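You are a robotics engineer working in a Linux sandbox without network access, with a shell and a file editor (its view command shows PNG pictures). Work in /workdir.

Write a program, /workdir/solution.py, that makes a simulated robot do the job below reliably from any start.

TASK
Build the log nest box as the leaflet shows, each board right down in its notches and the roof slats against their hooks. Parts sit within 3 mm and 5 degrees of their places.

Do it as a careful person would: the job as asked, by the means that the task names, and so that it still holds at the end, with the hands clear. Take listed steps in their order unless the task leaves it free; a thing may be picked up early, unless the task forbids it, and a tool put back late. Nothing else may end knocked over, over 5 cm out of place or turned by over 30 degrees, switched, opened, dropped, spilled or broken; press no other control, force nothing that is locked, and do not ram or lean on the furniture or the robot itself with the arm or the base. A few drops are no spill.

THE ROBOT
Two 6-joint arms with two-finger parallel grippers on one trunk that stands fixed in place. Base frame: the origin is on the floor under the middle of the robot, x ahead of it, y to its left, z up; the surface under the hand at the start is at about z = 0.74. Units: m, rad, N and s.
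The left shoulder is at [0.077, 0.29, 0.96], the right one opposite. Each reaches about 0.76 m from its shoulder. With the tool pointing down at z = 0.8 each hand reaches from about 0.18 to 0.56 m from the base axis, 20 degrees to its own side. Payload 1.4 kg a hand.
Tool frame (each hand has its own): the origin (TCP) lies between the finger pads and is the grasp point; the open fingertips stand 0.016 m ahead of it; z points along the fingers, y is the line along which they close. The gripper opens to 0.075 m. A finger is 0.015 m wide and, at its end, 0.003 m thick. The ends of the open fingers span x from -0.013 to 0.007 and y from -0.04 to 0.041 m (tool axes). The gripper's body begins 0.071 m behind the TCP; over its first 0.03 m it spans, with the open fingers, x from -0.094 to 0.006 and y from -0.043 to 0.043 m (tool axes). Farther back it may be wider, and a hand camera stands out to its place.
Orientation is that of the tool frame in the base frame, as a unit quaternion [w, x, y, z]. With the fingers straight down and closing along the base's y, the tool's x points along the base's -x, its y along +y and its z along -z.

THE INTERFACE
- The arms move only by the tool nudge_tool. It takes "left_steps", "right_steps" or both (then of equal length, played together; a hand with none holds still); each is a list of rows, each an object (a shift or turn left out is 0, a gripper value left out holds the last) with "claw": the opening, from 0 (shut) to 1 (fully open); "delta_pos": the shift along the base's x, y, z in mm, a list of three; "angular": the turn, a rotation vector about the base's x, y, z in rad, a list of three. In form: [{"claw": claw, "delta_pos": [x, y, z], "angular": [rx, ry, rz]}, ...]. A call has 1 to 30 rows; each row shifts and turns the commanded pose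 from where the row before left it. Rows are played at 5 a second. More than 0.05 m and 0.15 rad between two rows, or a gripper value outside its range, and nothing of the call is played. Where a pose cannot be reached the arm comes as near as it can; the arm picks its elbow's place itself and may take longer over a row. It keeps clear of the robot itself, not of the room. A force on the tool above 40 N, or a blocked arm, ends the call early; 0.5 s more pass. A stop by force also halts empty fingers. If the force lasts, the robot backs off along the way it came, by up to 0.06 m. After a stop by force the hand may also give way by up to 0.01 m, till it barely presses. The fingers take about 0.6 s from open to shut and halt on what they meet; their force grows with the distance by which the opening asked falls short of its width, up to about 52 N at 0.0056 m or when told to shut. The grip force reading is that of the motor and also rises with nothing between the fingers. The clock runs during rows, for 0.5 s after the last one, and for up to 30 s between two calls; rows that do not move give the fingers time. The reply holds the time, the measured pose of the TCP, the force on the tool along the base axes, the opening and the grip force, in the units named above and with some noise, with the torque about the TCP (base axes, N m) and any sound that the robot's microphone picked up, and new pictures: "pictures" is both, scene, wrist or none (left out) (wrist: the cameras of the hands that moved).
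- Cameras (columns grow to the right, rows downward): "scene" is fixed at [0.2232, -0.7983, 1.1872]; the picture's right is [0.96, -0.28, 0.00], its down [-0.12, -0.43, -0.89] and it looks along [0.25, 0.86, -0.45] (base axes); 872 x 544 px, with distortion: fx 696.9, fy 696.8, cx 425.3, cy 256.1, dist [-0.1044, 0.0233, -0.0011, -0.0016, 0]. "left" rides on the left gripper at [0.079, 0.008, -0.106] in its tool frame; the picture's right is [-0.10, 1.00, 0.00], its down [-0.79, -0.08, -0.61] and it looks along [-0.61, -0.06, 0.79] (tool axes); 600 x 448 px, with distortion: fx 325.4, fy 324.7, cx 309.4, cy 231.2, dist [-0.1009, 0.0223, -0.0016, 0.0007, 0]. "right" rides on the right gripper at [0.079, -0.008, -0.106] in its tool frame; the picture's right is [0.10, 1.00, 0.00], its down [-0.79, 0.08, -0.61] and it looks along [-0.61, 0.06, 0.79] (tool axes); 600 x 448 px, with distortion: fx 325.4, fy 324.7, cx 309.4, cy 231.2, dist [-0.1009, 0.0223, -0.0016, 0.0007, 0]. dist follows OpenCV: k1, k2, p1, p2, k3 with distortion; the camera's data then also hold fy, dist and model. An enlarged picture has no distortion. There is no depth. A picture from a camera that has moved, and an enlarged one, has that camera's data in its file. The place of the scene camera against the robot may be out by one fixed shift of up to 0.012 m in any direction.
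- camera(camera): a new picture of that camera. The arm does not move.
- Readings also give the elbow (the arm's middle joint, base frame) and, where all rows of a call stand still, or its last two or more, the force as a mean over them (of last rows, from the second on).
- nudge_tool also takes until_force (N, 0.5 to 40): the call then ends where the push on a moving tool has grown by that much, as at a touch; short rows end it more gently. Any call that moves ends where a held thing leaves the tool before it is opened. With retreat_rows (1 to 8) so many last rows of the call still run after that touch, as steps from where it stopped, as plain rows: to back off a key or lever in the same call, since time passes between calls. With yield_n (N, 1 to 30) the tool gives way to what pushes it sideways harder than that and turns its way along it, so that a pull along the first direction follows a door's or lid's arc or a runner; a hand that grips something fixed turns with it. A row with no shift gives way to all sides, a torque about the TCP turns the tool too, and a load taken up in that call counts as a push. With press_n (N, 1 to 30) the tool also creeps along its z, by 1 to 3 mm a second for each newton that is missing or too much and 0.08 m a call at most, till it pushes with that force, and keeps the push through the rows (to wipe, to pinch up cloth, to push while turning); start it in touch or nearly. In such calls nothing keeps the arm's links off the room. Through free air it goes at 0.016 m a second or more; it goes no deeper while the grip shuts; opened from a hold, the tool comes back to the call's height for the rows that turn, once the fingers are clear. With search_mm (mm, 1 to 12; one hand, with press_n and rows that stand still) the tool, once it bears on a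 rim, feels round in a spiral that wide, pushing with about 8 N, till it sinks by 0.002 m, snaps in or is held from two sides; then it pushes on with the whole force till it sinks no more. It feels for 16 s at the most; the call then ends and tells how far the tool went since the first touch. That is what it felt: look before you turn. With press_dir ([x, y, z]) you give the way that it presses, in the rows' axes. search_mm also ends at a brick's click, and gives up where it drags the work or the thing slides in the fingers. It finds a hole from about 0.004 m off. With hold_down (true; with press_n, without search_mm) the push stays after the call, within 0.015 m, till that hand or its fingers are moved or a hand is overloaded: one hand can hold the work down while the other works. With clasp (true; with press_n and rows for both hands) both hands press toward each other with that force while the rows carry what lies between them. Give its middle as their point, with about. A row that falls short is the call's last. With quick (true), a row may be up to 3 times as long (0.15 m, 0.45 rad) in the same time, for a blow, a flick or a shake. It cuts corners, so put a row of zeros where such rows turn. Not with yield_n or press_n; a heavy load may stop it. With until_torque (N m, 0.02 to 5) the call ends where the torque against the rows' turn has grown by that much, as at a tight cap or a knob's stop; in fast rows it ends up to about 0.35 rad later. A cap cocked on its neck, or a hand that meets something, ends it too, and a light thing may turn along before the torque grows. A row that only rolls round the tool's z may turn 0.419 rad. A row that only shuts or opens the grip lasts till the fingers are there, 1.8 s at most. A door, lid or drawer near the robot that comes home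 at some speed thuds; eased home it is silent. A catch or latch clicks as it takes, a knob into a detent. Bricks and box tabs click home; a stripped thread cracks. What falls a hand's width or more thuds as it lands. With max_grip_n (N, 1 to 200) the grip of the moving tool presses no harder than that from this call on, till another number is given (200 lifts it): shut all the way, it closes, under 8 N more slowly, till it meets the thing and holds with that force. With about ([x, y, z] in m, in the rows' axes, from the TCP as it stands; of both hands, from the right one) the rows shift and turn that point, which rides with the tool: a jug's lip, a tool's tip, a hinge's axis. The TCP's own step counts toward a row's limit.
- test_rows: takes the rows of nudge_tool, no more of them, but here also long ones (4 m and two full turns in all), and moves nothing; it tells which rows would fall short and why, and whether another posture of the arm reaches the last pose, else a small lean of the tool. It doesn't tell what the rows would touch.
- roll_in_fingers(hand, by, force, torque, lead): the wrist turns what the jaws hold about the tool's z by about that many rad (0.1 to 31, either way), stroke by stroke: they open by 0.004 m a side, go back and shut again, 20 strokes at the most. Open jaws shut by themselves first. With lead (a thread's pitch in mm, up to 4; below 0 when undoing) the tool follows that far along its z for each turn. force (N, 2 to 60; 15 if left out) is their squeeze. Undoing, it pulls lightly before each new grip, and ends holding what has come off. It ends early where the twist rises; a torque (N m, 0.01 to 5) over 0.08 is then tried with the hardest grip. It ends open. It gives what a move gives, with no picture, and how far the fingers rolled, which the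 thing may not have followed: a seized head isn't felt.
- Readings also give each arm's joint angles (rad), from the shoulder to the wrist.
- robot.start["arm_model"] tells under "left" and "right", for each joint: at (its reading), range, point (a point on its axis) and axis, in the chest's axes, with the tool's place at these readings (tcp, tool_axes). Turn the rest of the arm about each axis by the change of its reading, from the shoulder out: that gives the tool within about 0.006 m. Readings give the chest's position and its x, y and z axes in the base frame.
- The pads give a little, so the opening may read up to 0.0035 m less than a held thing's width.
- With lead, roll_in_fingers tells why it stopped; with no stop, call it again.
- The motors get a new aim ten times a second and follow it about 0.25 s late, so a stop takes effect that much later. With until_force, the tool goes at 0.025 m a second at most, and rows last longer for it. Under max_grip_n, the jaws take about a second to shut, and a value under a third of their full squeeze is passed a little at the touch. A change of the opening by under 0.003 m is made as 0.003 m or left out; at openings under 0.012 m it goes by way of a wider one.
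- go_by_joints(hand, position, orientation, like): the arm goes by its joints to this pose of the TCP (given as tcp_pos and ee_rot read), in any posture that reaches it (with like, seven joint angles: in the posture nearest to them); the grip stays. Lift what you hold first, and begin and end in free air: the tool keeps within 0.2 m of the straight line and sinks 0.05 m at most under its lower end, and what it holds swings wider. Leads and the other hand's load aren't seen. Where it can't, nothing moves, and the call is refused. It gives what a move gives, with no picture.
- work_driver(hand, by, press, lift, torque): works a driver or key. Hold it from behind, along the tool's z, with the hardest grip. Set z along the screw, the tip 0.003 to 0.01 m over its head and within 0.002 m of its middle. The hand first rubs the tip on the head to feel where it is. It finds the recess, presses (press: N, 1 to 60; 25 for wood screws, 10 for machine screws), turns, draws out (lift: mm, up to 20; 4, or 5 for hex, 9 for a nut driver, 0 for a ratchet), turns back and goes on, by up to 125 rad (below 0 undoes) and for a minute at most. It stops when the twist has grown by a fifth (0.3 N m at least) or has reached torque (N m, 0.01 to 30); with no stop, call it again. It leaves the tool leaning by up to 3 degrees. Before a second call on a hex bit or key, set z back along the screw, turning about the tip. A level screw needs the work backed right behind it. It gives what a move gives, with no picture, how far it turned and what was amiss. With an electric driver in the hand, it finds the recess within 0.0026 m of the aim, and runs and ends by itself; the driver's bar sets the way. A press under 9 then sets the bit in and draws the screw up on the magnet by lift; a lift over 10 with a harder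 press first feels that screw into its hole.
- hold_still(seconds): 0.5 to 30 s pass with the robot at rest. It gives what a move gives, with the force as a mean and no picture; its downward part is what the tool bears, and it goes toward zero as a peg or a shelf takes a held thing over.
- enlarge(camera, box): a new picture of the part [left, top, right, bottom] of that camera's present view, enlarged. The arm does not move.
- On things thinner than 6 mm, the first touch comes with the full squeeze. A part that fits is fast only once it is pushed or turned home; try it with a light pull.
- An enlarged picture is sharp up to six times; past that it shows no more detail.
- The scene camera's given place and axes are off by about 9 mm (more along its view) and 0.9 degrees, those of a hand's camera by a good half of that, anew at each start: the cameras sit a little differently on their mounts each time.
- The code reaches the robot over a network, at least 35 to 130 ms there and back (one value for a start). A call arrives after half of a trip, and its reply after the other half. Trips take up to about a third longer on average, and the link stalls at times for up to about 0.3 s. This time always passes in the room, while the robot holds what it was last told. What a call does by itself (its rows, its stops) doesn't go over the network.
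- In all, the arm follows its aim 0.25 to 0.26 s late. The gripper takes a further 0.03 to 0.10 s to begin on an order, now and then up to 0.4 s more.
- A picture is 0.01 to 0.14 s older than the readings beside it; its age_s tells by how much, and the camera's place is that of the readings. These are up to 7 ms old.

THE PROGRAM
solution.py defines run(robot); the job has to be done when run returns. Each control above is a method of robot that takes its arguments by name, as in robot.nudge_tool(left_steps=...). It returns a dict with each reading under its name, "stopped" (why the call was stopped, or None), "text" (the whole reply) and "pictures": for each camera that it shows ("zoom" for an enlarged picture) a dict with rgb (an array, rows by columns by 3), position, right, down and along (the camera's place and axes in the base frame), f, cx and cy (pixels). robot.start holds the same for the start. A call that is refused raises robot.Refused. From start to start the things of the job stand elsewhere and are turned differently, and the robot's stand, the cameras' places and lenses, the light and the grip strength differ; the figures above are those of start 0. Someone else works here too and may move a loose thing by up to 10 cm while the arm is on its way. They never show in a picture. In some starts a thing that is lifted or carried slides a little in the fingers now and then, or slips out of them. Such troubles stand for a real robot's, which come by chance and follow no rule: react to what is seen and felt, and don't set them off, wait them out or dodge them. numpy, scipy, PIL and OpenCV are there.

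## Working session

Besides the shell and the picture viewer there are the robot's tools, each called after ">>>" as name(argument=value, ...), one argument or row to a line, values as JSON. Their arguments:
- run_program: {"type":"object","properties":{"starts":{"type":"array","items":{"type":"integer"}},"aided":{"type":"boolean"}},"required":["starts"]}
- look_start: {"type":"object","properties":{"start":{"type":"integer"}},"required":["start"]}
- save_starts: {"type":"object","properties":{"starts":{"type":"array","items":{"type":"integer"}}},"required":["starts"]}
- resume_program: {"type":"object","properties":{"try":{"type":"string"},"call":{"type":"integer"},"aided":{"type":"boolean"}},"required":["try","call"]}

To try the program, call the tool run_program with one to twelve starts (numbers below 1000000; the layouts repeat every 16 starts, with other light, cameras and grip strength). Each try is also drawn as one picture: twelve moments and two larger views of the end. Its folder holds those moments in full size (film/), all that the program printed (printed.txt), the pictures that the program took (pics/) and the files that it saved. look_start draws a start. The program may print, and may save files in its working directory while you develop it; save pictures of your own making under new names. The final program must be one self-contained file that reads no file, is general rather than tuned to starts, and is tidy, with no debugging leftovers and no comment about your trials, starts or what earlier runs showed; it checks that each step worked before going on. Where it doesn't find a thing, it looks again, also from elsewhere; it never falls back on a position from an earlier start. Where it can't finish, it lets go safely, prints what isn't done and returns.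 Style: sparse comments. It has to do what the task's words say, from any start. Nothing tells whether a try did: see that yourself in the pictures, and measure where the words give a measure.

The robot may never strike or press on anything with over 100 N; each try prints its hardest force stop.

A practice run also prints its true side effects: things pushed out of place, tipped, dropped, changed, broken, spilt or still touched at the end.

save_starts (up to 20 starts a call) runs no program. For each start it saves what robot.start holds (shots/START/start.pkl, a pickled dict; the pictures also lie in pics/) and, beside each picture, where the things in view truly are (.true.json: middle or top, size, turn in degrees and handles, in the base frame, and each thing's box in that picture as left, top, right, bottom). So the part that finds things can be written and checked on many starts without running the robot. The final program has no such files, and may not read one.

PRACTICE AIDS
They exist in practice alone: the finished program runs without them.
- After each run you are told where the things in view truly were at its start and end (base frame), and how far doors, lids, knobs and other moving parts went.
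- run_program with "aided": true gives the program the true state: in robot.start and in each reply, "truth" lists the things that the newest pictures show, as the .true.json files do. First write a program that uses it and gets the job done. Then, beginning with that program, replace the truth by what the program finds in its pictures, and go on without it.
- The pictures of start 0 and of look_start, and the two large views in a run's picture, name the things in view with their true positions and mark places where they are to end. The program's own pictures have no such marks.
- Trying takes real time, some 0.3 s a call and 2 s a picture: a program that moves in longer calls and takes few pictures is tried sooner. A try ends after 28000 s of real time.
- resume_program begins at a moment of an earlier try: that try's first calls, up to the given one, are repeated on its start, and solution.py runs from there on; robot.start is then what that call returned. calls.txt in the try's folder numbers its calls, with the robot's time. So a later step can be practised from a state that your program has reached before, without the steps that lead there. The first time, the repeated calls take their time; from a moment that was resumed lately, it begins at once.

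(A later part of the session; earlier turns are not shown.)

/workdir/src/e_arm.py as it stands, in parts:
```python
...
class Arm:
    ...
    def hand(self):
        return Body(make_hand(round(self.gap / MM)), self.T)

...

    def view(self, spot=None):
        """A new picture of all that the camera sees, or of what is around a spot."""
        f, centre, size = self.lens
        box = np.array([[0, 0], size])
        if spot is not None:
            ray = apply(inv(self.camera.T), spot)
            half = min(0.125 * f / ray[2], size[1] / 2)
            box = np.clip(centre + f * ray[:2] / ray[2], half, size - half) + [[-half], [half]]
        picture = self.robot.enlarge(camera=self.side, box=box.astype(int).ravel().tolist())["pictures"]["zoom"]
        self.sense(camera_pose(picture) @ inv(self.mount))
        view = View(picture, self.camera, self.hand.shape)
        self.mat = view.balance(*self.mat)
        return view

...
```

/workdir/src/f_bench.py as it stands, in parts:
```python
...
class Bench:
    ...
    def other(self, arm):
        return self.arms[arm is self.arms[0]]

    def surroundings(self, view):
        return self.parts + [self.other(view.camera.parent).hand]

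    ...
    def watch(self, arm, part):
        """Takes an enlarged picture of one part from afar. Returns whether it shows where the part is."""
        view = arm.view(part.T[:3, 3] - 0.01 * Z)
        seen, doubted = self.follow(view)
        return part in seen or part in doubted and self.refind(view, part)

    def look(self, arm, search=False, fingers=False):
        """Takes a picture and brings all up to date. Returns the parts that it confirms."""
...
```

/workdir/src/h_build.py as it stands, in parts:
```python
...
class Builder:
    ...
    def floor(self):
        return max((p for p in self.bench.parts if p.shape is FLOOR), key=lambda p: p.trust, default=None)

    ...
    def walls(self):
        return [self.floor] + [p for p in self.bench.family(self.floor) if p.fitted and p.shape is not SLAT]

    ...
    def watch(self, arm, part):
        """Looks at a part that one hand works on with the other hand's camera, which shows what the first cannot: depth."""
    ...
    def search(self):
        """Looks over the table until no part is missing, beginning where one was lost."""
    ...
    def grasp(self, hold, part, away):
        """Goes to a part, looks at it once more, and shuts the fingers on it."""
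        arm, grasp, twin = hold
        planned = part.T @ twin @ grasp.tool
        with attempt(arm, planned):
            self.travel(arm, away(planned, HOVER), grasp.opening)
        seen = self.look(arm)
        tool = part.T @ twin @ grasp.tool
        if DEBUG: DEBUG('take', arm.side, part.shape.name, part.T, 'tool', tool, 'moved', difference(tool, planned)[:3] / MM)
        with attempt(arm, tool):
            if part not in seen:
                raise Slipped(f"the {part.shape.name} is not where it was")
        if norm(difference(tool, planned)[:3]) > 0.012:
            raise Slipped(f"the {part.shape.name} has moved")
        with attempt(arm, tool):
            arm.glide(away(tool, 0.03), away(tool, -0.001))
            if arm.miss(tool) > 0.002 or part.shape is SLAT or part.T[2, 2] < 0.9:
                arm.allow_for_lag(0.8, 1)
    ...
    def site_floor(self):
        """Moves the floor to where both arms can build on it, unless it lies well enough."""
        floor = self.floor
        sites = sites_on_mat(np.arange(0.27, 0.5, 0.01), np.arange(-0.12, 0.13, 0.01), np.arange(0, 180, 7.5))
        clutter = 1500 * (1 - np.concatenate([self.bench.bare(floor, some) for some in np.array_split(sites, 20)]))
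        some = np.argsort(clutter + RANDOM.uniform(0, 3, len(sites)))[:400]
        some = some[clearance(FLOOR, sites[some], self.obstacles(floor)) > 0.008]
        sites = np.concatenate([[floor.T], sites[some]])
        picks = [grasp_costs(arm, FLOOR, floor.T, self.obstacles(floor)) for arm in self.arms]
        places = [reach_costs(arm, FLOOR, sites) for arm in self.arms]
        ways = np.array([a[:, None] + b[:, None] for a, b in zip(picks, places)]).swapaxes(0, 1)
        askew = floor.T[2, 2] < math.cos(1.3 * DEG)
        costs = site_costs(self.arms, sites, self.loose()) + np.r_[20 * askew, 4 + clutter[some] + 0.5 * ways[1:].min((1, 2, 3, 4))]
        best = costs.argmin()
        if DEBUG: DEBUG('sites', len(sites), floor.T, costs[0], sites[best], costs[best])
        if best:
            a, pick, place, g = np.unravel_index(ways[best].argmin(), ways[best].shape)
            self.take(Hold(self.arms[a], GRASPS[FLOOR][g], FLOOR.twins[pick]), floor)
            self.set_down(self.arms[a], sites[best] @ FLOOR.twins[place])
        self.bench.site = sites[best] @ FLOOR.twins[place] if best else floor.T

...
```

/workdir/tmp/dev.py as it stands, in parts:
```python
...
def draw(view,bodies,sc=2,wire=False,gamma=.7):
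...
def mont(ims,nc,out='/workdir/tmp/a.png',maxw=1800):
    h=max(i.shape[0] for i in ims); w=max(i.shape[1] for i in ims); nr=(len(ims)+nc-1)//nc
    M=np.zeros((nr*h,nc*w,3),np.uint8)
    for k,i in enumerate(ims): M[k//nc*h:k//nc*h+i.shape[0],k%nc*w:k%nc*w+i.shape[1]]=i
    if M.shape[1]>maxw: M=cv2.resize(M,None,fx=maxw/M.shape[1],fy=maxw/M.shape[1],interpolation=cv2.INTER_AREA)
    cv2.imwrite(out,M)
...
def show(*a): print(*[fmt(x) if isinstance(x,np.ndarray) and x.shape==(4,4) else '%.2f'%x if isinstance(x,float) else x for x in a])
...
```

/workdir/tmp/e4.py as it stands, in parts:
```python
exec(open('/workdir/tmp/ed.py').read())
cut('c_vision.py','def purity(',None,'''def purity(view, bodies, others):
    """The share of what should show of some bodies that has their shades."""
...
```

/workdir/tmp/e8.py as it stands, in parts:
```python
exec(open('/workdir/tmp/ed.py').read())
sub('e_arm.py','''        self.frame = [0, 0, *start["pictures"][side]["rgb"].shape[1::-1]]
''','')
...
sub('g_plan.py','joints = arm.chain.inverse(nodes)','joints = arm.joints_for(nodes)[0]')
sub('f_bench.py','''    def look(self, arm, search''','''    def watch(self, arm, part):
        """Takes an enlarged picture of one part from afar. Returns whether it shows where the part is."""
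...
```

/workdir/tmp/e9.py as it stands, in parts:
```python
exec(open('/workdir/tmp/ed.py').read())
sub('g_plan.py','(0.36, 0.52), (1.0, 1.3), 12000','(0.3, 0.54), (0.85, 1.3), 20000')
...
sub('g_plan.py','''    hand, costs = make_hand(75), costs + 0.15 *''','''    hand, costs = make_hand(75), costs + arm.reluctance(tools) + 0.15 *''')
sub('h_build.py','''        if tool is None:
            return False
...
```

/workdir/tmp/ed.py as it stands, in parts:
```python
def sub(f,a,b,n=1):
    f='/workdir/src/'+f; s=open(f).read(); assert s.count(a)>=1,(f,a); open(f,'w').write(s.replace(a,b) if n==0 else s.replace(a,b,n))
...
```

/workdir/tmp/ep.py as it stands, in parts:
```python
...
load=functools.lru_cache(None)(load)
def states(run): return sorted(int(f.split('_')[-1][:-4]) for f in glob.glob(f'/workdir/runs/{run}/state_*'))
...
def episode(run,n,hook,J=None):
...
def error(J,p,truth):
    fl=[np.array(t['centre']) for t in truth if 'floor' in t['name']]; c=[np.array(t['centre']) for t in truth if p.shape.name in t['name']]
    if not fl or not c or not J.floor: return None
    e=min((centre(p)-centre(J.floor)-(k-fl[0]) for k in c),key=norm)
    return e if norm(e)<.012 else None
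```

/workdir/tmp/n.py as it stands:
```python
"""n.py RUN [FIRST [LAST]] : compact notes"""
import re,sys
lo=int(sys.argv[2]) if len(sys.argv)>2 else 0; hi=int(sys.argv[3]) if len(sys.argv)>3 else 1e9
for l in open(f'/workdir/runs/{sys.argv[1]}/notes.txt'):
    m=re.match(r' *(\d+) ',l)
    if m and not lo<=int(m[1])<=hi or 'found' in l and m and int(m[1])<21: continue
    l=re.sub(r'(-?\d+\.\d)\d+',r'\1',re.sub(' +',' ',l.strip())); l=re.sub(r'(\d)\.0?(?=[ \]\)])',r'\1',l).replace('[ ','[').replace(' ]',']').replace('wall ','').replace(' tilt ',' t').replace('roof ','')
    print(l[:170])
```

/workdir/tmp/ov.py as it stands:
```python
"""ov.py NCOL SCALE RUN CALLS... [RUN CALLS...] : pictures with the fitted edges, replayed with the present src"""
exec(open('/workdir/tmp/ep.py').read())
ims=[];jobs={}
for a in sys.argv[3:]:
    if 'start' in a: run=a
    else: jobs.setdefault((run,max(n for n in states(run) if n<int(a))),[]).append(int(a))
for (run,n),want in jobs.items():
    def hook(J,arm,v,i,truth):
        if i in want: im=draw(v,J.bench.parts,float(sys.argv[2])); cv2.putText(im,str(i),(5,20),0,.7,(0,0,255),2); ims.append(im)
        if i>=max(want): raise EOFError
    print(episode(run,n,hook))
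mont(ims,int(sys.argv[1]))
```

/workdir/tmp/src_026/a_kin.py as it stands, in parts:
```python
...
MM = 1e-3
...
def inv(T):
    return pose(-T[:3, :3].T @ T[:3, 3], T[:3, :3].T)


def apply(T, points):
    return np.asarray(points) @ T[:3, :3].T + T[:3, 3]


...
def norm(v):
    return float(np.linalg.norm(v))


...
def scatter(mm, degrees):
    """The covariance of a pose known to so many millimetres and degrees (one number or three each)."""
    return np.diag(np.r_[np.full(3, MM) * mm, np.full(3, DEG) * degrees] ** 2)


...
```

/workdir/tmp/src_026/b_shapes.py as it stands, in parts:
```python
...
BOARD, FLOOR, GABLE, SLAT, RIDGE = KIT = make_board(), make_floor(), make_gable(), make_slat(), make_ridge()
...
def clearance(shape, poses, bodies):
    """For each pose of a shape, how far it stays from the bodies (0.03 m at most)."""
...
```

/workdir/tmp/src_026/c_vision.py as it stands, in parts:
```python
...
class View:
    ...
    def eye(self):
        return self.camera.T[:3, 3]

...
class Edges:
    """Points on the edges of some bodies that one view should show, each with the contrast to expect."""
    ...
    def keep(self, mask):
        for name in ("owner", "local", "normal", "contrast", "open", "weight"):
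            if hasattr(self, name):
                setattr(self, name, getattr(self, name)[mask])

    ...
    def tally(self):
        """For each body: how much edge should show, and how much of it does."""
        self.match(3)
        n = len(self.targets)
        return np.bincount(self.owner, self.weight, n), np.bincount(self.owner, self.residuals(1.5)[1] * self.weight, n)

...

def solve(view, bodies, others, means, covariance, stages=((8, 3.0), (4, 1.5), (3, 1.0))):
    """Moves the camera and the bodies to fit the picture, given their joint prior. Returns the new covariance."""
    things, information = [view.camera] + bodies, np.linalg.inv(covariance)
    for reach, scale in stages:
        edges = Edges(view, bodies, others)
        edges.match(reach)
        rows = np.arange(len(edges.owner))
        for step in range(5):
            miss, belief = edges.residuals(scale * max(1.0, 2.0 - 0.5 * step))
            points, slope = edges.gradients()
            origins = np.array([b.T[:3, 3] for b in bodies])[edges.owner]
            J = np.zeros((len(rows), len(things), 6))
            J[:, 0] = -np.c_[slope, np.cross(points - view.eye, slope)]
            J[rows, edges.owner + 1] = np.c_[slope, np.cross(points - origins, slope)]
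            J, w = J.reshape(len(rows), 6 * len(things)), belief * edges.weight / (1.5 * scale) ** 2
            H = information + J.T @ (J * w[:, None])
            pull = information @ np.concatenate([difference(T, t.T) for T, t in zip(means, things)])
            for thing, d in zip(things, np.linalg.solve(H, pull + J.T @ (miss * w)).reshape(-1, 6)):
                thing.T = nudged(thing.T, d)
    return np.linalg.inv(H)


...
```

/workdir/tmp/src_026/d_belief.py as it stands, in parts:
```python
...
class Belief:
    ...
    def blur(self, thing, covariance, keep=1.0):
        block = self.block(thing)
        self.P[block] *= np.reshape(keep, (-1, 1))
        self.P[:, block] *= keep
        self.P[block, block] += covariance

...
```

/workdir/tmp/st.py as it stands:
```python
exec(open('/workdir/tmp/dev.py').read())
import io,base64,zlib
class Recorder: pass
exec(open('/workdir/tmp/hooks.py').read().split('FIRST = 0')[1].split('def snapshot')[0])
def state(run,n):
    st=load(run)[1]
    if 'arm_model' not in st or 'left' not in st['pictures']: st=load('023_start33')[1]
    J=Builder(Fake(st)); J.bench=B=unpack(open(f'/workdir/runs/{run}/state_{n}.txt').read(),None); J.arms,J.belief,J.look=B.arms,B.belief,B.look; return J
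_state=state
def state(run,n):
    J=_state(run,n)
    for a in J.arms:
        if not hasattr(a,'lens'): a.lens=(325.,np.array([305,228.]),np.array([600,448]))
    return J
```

View /workdir/tmp/a.png

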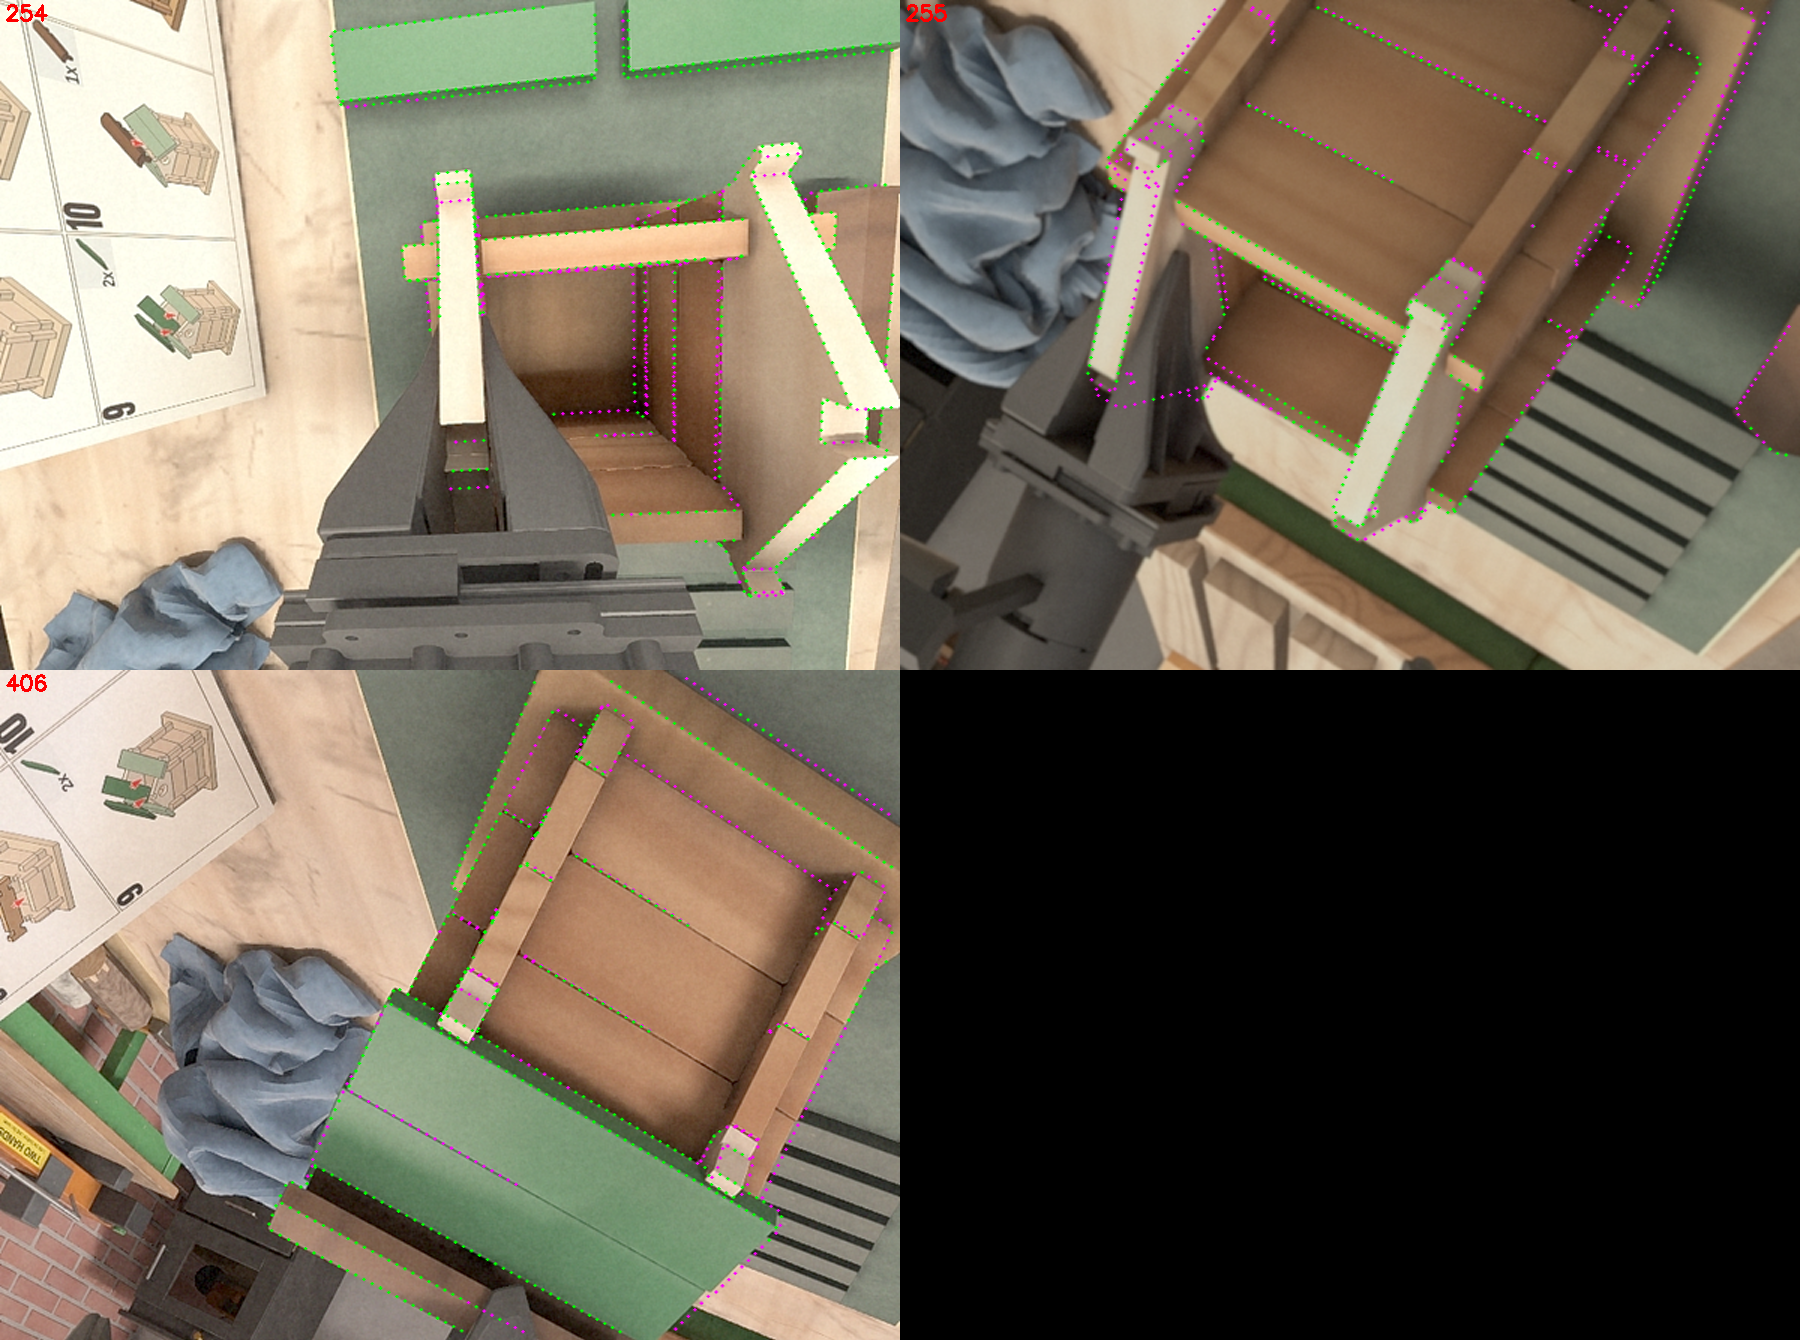

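```bash
cd /workdir && export OMP_NUM_THREADS=1 && cat > tmp/t56.py <<'E'
exec(open('/workdir/tmp/ep.py').read())
ims=[]
def hook(J,arm,v,i,truth):
    w=J.arms[0]
    if w.held: show(i,arm.side,'due/shown',np.sum(Edges(v,J.bench.parts,J.bench.surroundings(v)).tally(),1),'tip in part',apply(inv(w.held.local),[.0015,0,.016])*1000,'room',clearance(w.hand.shape,[w.T],J.walls())*1000)
    if i in(250,255):
        im=draw(v,[w.hand],3,True); ims.append(im[300:1200,100:1000] if i==255 else im[200:1100,300:1200])
    if i>=261: raise EOFError
print(episode('027_start46',240,hook)); mont(ims,2)
E
python tmp/t56.py; python tmp/n.py 027_start46 240 250
```

```text
248 left due/shown [538.39 424.34] tip in part [-28.55  -0.16  15.97] room [30.]
250 right due/shown [512.51 304.97] tip in part [-28.72  -0.16  15.81] room [30.]
252 left due/shown [528.15 433.23] tip in part [-28.71  -0.17  15.75] room [24.85]
254 left due/shown [597.19 434.48] tip in part [-28.6   -0.17  15.35] room [13.75]
255 right due/shown [562.84 264.61] tip in part [-28.6   -0.17  15.32] room [13.78]
257 left due/shown [584.64 423.88] tip in part [-28.58  -0.15  15.2 ] room [13.89]
258 right due/shown [559.13 245.47] tip in part [-28.58  -0.15  15.2 ] room [13.94]
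260 left due/shown [591.83 435.07] tip in part [-28.56  -0.12  15.16] room [14.05]
261 right due/shown [565.91 254.95] tip in part [-28.56  -0.12  15.17] room [14.11]
diverged at 261
240 set down (319.9 226.7 750.2 | 80 t0.2) (320 225 750 | 80 t0)
240 choose gable 5 3.9
242 take left gable (319.7 226.8 750.4 | 80 t0.2) tool (316.6 209.4 783.5 | -100.1 t30) moved [-0.1 0.1 0.2]
245 gap 10.9 [0.2 -1.1 -0] [0 0.1 0.1]
248 outlook (387.4 -279.3 1071.4 | -70.6 t58.4)
250 watch True [0.7 0 0.7 0 -1.5 -0]
```

View /workdir/tmp/a.png

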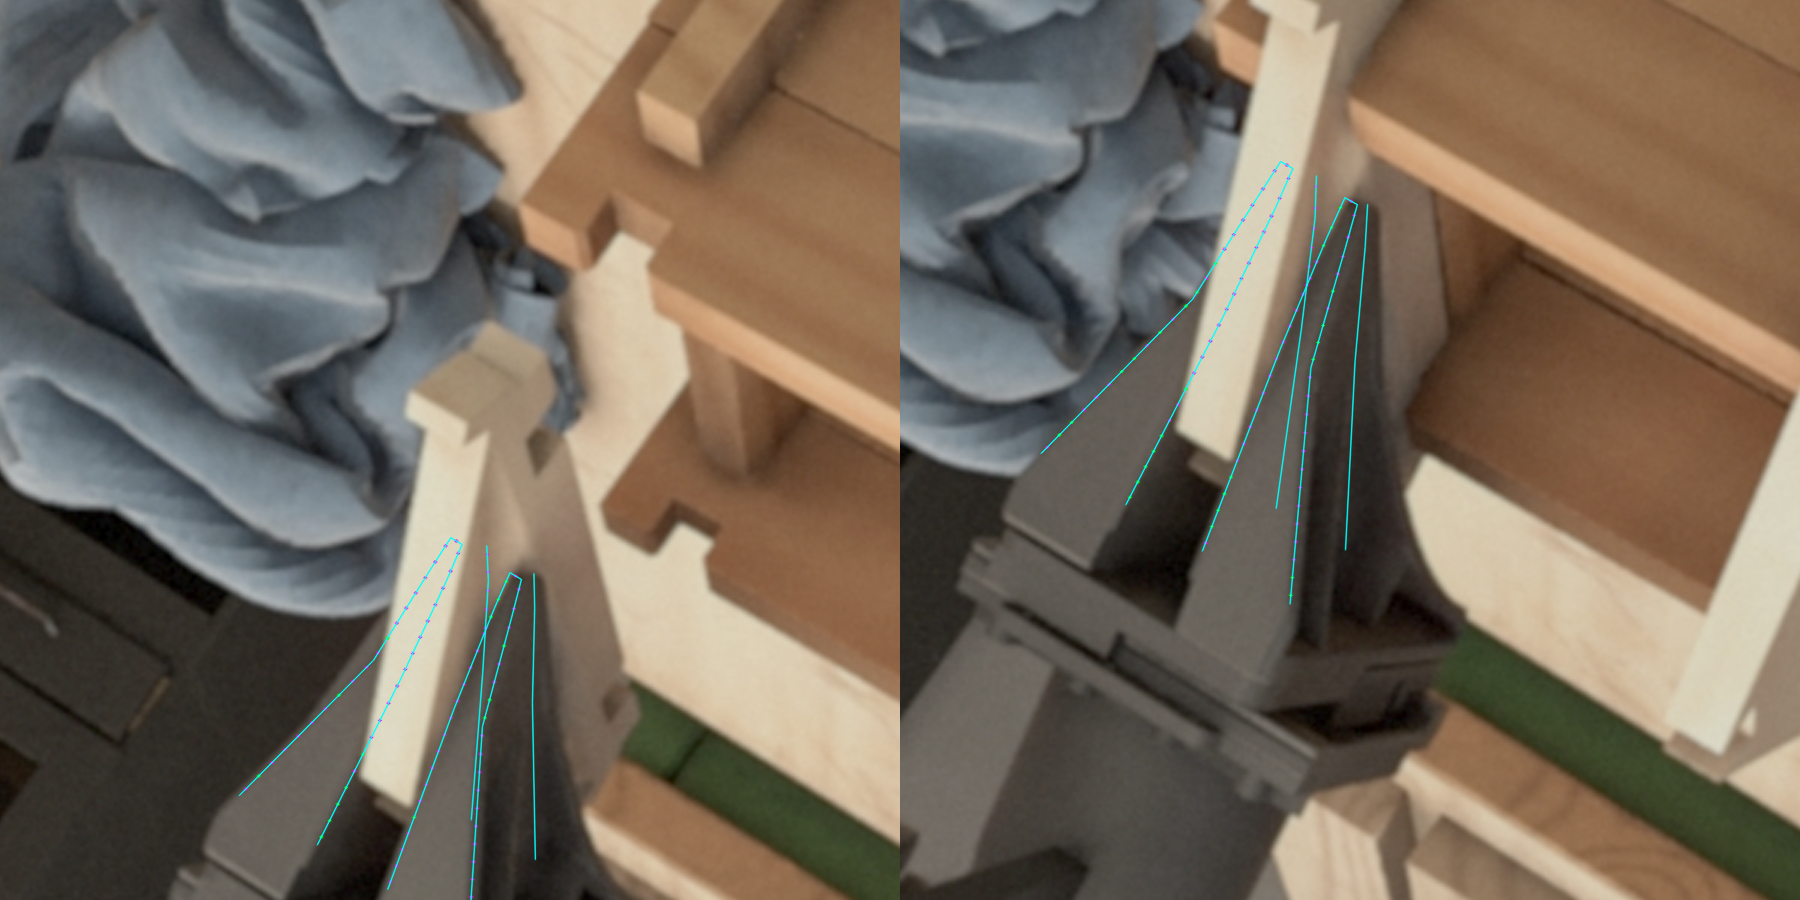

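```bash
cd /workdir && export OMP_NUM_THREADS=1 && cat > tmp/ev.py <<'E'
"""ev.py [patch code] : in-hand errors against the truth; the belief runs on from step to step while the replay holds"""
exec(open('/workdir/tmp/ep.py').read())
import multiprocessing as mp
RUNS=[('027_start43',400),('027_start46',286),('027_start47',459),('027_start38',460),('027_start41',415)]
for a in sys.argv[1:]: exec(a)
def follow_log(run,last):
    """replays the looks and grips of a run by its notes"""
    d,start,calls=load(run); S=[n for n in states(run) if n<last]; out=[]; fits=[]; J=None; cut=0
    for n,nxt in zip(S,S[1:]+[None]):
        rows={}; keep=[None]; end=[n]
        def hook(J,arm,v,i,truth):
            end[0]=i; w=next((a for a in J.arms if a.held),None)
            if v.f>400: t=np.sum(Edges(v,J.bench.parts,J.bench.surroundings(v)).tally(),1); fits.append((run,i,t[1]/t[0]))
            else: keep[0]=(i,truth)
            if w and w.held.shape is not FLOOR and J.floor and norm(w.held.T[:2,3]-J.floor.T[:2,3])<.1:
                e=error(J,w.held,keep[0][1])
                if e is not None:
                    R=w.held.T[:3,:3]; R=R*np.sign([R[:,0]@w.T[:3,0],R[:,1]@w.T[:3,1],R[2,2]])
                    rows[keep[0][0]]=(run,i,w.held.shape.name,min(len(rows)-(keep[0][0] in rows),3),e@R/MM)
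        J=state(run,n); m=episode(run,n,hook,J); cut+=bool(m); out+=rows.values()
    return out,fits,cut
res=mp.Pool(2).starmap(follow_log,RUNS); rows=[o for r in res for o in r[0]]; fits=[o for r in res for o in r[1]]; pickle.dump((rows,fits),open('/workdir/tmp/ev.pkl','wb'))
print('cut short',sum(r[2] for r in res),'watch fit',len(fits),np.percentile([f[2] for f in fits],[2,10,50,90]))
for name in ('wall board','gable','roof slat'):
    for k in range(4):
        E=np.array([r[4] for r in rows if r[2]==name and r[3]==k])
        if len(E): print(name,['hover','entry','down','peck'][k],len(E),'mean',E.mean(0),'sd',E.std(0),'max',abs(E).max(0))
E
time python tmp/ev.py; cat > tmp/p1.py <<'E'
_l=Builder.look_after_touch
def f(self,arm,part,slot):
    C=np.zeros((30,30)); C[24:,24:]=scatter(1.5,0.5); self.belief.blur(arm,C)
    C=np.zeros((30,30)); C[24:,24:]=scatter(0.1,0.03); self.belief.blur(self.bench.other(arm),C); _l(self,arm,part,slot)
Builder.look_after_touch=f
E
python tmp/ev.py "exec(open('tmp/p1.py').read())"
```

```text
cut short 6 watch fit 291 [0.48 0.6  0.72 0.79]
wall board hover 51 mean [-0.07  0.14  0.01] sd [0.95 0.44 0.75] max [3.28 1.14 3.14]
wall board entry 51 mean [-0.13  0.23  0.07] sd [0.89 0.44 0.9 ] max [3.04 1.05 3.35]
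wall board down 49 mean [-0.01  0.14 -0.19] sd [0.78 0.4  0.4 ] max [2.06 0.83 2.6 ]
wall board peck 10 mean [-0.07  0.12 -0.15] sd [0.77 0.41 0.18] max [1.59 0.92 0.44]
gable hover 10 mean [0.35 0.43 0.99] sd [1.43 0.45 1.59] max [3.83 1.13 4.34]
gable entry 10 mean [0.31 0.18 1.01] sd [1.48 0.46 1.6 ] max [3.87 0.86 4.4 ]
gable down 10 mean [0.39 0.54 1.  ] sd [1.5  0.66 1.6 ] max [3.7  2.11 4.6 ]
gable peck 19 mean [0.16 1.03 3.18] sd [3.52 1.8  0.93] max [4.87 3.3  4.36]
roof slat hover 12 mean [-0.15  0.31  0.11] sd [0.89 0.75 0.63] max [1.98 1.31 1.4 ]
roof slat entry 12 mean [-0.01  0.14 -0.06] sd [0.75 0.7  0.5 ] max [1.51 1.25 1.42]
roof slat down 12 mean [0.21 0.01 0.19] sd [0.94 0.52 0.54] max [1.78 1.14 1.44]
roof slat peck 2 mean [0.56 0.83 0.52] sd [0.04 0.7  0.02] max [0.6  1.53 0.54]
cut short 10 watch fit 288 [0.48 0.61 0.72 0.8 ]
wall board hover 51 mean [-0.07  0.14  0.01] sd [0.95 0.44 0.75] max [3.28 1.14 3.14]
wall board entry 51 mean [-0.13  0.23  0.07] sd [0.89 0.44 0.9 ] max [3.04 1.05 3.35]
wall board down 49 mean [-0.    0.13 -0.16] sd [0.77 0.4  0.39] max [2.07 0.83 2.57]
wall board peck 10 mean [-0.07  0.12 -0.11] sd [0.75 0.4  0.15] max [1.45 0.91 0.39]
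gable hover 10 mean [0.35 0.43 0.99] sd [1.43 0.45 1.59] max [3.83 1.13 4.34]
gable entry 10 mean [0.31 0.18 1.01] sd [1.48 0.46 1.6 ] max [3.87 0.86 4.4 ]
gable down 10 mean [0.36 0.57 1.12] sd [1.52 0.68 1.62] max [3.65 2.1  4.54]
gable peck 18 mean [-0.01  1.04  3.56] sd [3.41 1.67 1.49] max [4.78 3.27 5.01]
roof slat hover 12 mean [-0.15  0.31  0.11] sd [0.89 0.75 0.63] max [1.98 1.31 1.4 ]
roof slat entry 12 mean [-0.01  0.14 -0.06] sd [0.75 0.7  0.5 ] max [1.51 1.25 1.42]
roof slat down 12 mean [ 0.23 -0.05  0.27] sd [0.95 0.71 0.54] max [1.95 1.3  1.47]
roof slat peck 2 mean [0.59 0.91 0.62] sd [0.   0.78 0.12] max [0.6  1.69 0.74]
real	4m6.618s
user	6m49.985s
sys	0m3.050s
```

```bash
cd /workdir && export OMP_NUM_THREADS=1 && cat > tmp/e10.py <<'E'
exec(open('/workdir/tmp/ed.py').read())
sub('c_vision.py','''        rows = np.arange(len(edges.owner))
''','''        rows = np.arange(len(edges.owner))
        # Bright faces look a little wider than they are; that must not pass for nearness.
        glare = np.eye(len(bodies))[edges.owner] * np.sign(edges.contrast.sum(1, keepdims=True))
''')
sub('c_vision.py','''            H = information + J.T @ (J * w[:, None])
''','''            J -= glare @ ((glare.T * w) @ J / (np.abs(glare.T) @ w + GL)[:, None])
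            H = information + J.T @ (J * w[:, None])
''')
sub('c_vision.py','def solve(view','GL = 1.0\n\n\ndef solve(view')
sub('e_arm.py','''    def view(self''','''    def flex(self, mm, degrees):
        """Allows for bending that the readings don't show."""
        self.belief.blur(self, block_diag(np.zeros((24, 24)), scatter(mm, degrees)))

    def view(self''')
sub('h_build.py','''        floor = self.floor
        self.look(arm)
''','''        floor = self.floor
        arm.flex(1, 0.4)
        self.look(arm)
''')
sub('h_build.py','''            self.look(arm)
            self.watch(arm, part)
''','''            self.look(arm)
            self.belief.blur(part, scatter((3, 0.1, 3), (0.3, 3, 0.2)))
            self.watch(arm, part)
''')
sub('f_bench.py','''        view = arm.view(part.T[:3, 3] - 0.01 * Z)
''','''        arm.flex(0.1, 0.03)
        view = arm.view(part.T[:3, 3] - 0.01 * Z)
''')
E
python tmp/e10.py; python tmp/ev.py; python - <<'E'
import pickle,numpy as np
rows,fits=pickle.load(open('/workdir/tmp/ev.pkl','rb'))
for r in rows:
    if np.linalg.norm(r[4])>2.2 and r[3]<3: print(r[:4],r[4].round(1))
print([(f[0][-2:],f[1],round(f[2],2)) for f in fits if f[2]<.55])
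E
```

```text
cut short 12 watch fit 275 [0.57 0.6  0.72 0.8 ]
wall board hover 51 mean [0.1  0.11 0.07] sd [0.91 0.43 0.61] max [2.56 1.13 2.07]
wall board entry 51 mean [0.07 0.22 0.1 ] sd [0.89 0.41 0.77] max [2.93 1.1  2.86]
wall board down 49 mean [ 0.18  0.08 -0.19] sd [0.9  0.41 0.37] max [2.53 0.9  2.23]
wall board peck 10 mean [ 0.36  0.12 -0.37] sd [0.99 0.37 0.69] max [2.78 0.83 2.39]
gable hover 10 mean [0.55 0.39 0.53] sd [0.82 0.42 0.42] max [2.25 1.05 1.51]
gable entry 10 mean [0.24 0.18 0.66] sd [0.57 0.39 0.38] max [1.35 0.81 1.29]
gable down 10 mean [0.31 0.55 0.64] sd [0.61 0.57 0.37] max [1.14 1.82 1.12]
gable peck 12 mean [-0.58  2.05  0.69] sd [1.06 1.01 0.3 ] max [2.2  3.03 1.27]
roof slat hover 11 mean [0.08 0.41 0.21] sd [0.89 0.7  0.75] max [1.81 1.28 1.84]
roof slat entry 11 mean [0.15 0.2  0.07] sd [0.84 0.65 0.5 ] max [1.42 1.19 1.2 ]
roof slat down 11 mean [ 0.35 -0.16  0.45] sd [0.91 0.7  0.52] max [1.87 1.35 1.54]
roof slat peck 2 mean [0.84 0.79 0.91] sd [0.12 0.75 0.08] max [0.96 1.55 1.  ]
('027_start43', 52, 'wall board', 1) [-2.1  0.3  2.9]
('027_start43', 380, 'roof slat', 0) [ 1.2 -0.6  1.8]
('027_start46', 250, 'gable', 0) [1.6 1.  1.5]
('027_start47', 64, 'wall board', 0) [2.1 1.1 0.6]
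('027_start47', 256, 'gable', 0) [2.2 0.4 0.4]
('027_start38', 119, 'wall board', 0) [ 2.6 -0.2 -1.9]
('027_start38', 121, 'wall board', 1) [ 2.9 -0.3 -2.5]
('027_start38', 124, 'wall board', 2) [ 2.5 -0.6 -2.2]
('027_start38', 124, 'wall board', 0) [ 2.3 -0.7 -2.1]
('027_start38', 126, 'wall board', 1) [ 2.4 -0.  -2.3]
('027_start38', 129, 'wall board', 2) [ 2.3 -0.5 -1.2]
('027_start38', 207, 'wall board', 1) [ 2.2 -0.5  0.1]
('027_start38', 412, 'roof slat', 2) [0.8 1.3 1.5]
[('38', 435, np.float64(0.51))]
```

```bash
cd /workdir && export OMP_NUM_THREADS=1 && python tmp/n.py 027_start38 108 132 | cut -c1-120; python tmp/ov.py 3 1 027_start38 118 119 027_start43 50 52 027_start46 255 258
```

```text
111 watch True [-0.1 0.1 0 0 -0 0]
111 placed [0.3 -0.4 0.6] [0 0 -0.1] 0 (454.1 -0.8 749.6 | 82.4 t0.2)
111 choose board 1 1.3
113 take left board (371.9 213.2 769.8 | 172.7 t0.3) tool (350.4 215.9 781.4 | 172.5 t30) moved [0 0 -0]
115 gap 11.3 [0.7 0.3 0.5] [-0.2 0 0]
119 watch True [-0.9 0.1 0.8 -0 0.3 0]
121 refind board (505.8 -2.7 832.1 | -97.4 t18.6) 27.8 65.3
121 refind board (505.9 -2.1 844.1 | -97.4 t29.1) 12.8 42.2
121 entry False True off [-1 -0.9 29.3]
121 TROUBLE the board or the house is not where it should be
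124 watch True [0.2 -0 -0.3 -0 0.1 -0]
126 entry True True off [-0.1 -0.6 29.3]
129 watch True [-0 0.1 -0 0 0 -0]
129 down [0.4 -0.1 0.1] [-0 -0.1 -0] play [0.4 0.2]
129 square [1.2 0 0]
diverged at 119
diverged at 52
diverged at 258
```

View /workdir/tmp/a.png

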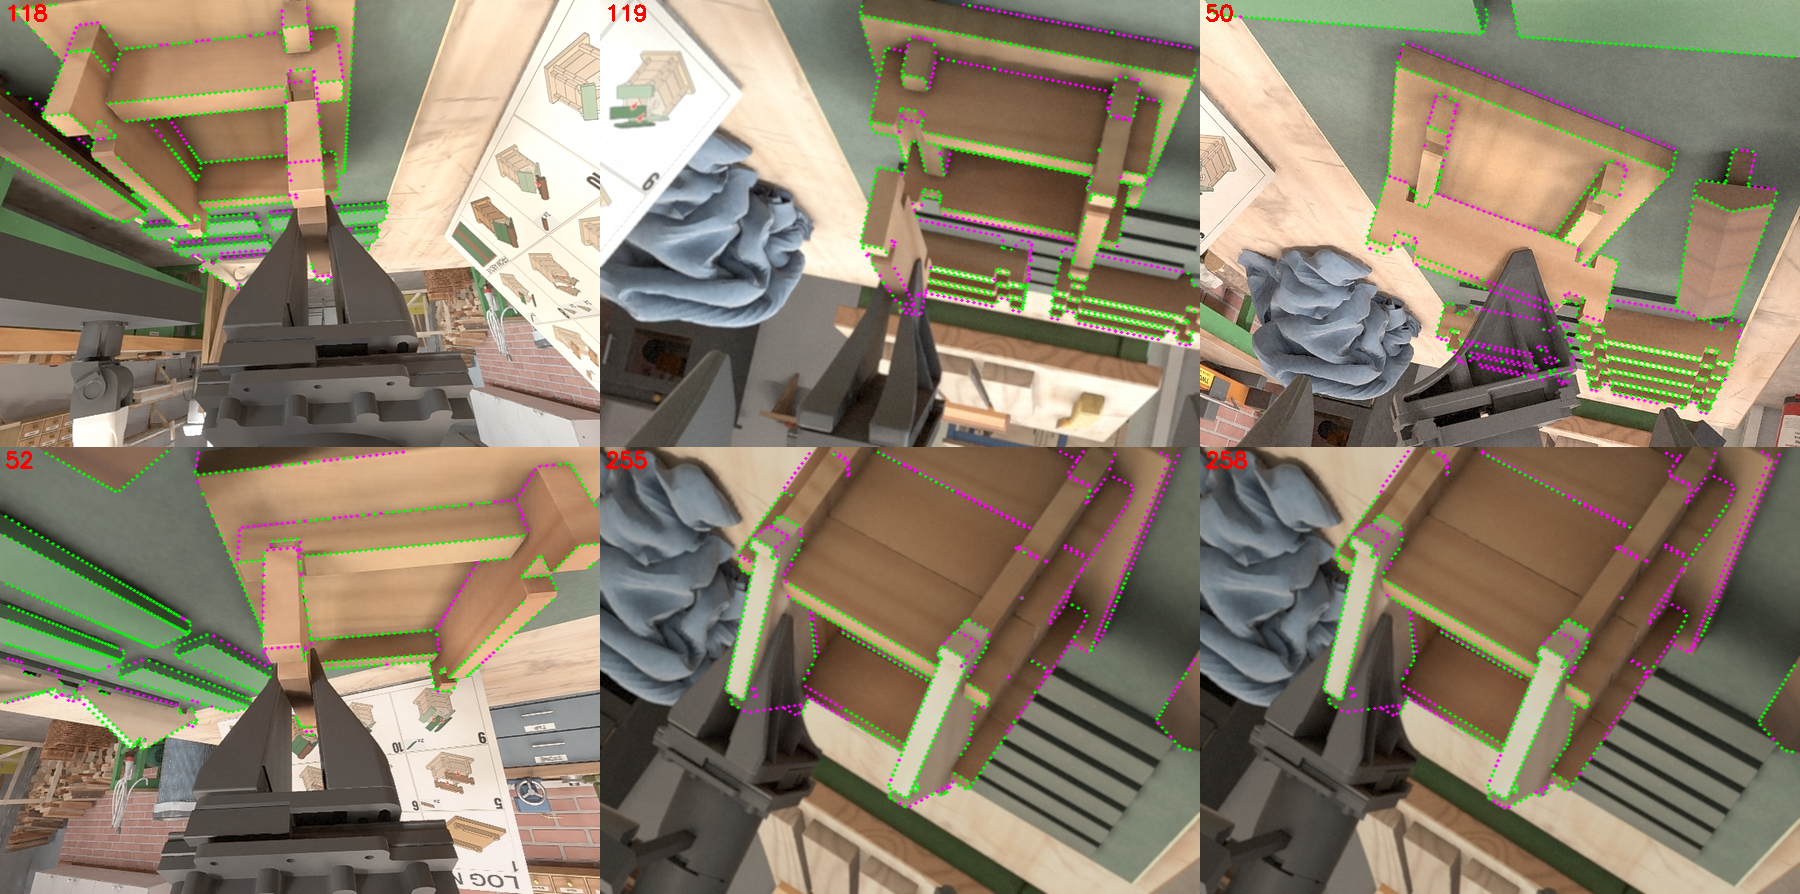

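```bash
cd /workdir && cat > tmp/pk.py <<'E'
"""pk.py NNN : the placements that needed more than one touch"""
import re,sys,glob,numpy as np
v=lambda l:np.array(re.search(r'\[([^\]]*)\]',l)[1].split(),float)
f1=lambda a:'('+' '.join('%.1f'%x for x in a)+')'
ALL={}
for f in sorted(glob.glob(f'/workdir/runs/{sys.argv[1]}*/notes.txt')):
    seq=[];kind=''
    for l in open(f):
        if ' take ' in l: kind=l.split('(')[0].split()[-1]; side=l.split()[2][0]
        if 'entry' in l: seq=[v(l)]; at=l.split()[0]
        if 'down [' in l: seq.append(v(l))
        if ('placed' in l or 'go down' in l) and len(seq)>1:
            ALL.setdefault(kind,[]).append(np.r_[seq[0],seq[1]])
            if len(seq)>2 and len(sys.argv)<3: print(f.split('start')[1].split('/')[0],at,side,kind,len(seq)-1,*map(f1,seq[:5]))
            seq=[]
for k,a in ALL.items(): print(k,len(a),'entry/down mean',f1(np.mean(a,0)),'sd',f1(np.std(a,0)))
E
python tmp/pk.py 027; python tmp/pk.py 026 q
```

```text
38 101 l board 2 (2.2 -3.4 23.2) (-0.5 2.0 10.3) (-0.6 0.2 0.6)
38 145 l board 2 (-2.3 3.4 19.2) (1.6 0.0 10.9) (-0.1 -0.1 0.6)
38 269 r gable 2 (-0.0 0.8 28.0) (1.6 -0.4 11.0) (-0.3 0.3 0.8)
38 428 l ridge 7 (-1.7 -1.2 23.8) (0.8 -1.1 11.4) (4.3 0.5 10.4) (0.6 1.6 11.2) (0.6 1.6 11.2)
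41 61 l board 3 (-1.5 0.9 25.6) (-1.1 0.2 4.8) (-2.0 -0.1 10.4) (0.1 -0.0 0.7)
41 85 l board 3 (-3.0 1.5 30.0) (0.2 1.3 9.8) (0.4 -1.7 9.9) (-0.1 -0.1 0.8)
41 151 l board 2 (-1.8 -0.2 27.8) (0.1 -1.1 9.6) (0.2 0.2 0.5)
41 399 r ridge 2 (-1.2 2.2 27.1) (0.1 0.5 10.8) (0.0 0.2 0.8)
43 71 r board 2 (-0.1 1.4 28.7) (0.0 -0.3 7.8) (-0.7 0.6 0.2)
43 161 r board 3 (0.5 -0.3 30.8) (0.1 0.9 9.7) (-0.0 0.1 8.8) (-0.2 -0.1 0.8)
43 402 l ridge 11 (-1.6 -3.5 16.2) (2.3 -3.3 11.0) (2.3 -3.0 11.4) (3.8 -2.1 11.3) (4.1 -1.7 11.4)
46 252 l gable 11 (2.5 0.8 28.2) (-0.6 0.1 5.0) (-0.6 0.1 5.5) (-0.4 0.0 5.3) (-0.2 -0.0 4.8)
47 120 l board 2 (1.5 3.6 24.8) (2.0 0.0 10.2) (-0.7 0.2 0.4)
47 180 l board 2 (2.4 4.2 24.1) (1.4 2.5 19.8) (-0.4 -0.4 0.3)
47 258 r gable 9 (2.5 1.3 24.6) (0.1 -0.3 14.8) (-1.8 -0.2 4.5) (-1.6 -0.2 3.9) (-1.4 -0.1 3.8)
47 424 l ridge 11 (-1.0 3.1 17.8) (0.6 1.1 11.4) (0.1 -0.0 3.0) (0.1 0.0 3.1) (0.1 -0.2 3.4)
47 465 l ridge 11 (0.4 4.5 18.4) (0.6 3.4 11.4) (0.7 2.6 11.3) (0.4 1.0 11.3) (1.8 -0.1 9.3)
47 506 l ridge 11 (-1.1 3.3 17.0) (0.8 1.6 11.5) (0.9 2.3 11.5) (0.6 2.3 11.4) (0.6 -3.1 11.4)
board 50 entry/down mean (-0.9 1.1 27.5 0.1 0.1 2.3) sd (1.7 1.7 2.9 0.5 0.6 4.1)
gable 10 entry/down mean (-0.3 0.5 25.3 -0.1 -0.0 3.7) sd (2.5 1.0 3.4 0.7 0.3 4.8)
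slat 16 entry/down mean (-0.1 2.4 27.6 1.3 0.4 0.7) sd (1.7 3.0 3.2 1.2 1.6 0.8)
ridge 7 entry/down mean (-1.1 1.2 20.0 0.8 0.3 9.8) sd (0.7 2.6 3.7 0.7 1.9 3.5)
board 87 entry/down mean (-0.9 0.1 28.3 0.4 -0.1 1.0) sd (1.5 1.4 2.8 0.8 0.5 2.7)
gable 21 entry/down mean (-1.0 -0.0 27.3 -0.2 -0.6 6.6) sd (1.2 1.8 3.9 1.7 1.4 9.5)
slat 24 entry/down mean (0.1 1.4 29.1 1.7 0.3 0.9) sd (1.6 3.0 1.9 1.4 2.1 1.8)
ridge 7 entry/down mean (-2.0 0.1 23.1 0.7 0.0 8.5) sd (2.3 1.3 2.2 1.4 0.6 3.2)
```

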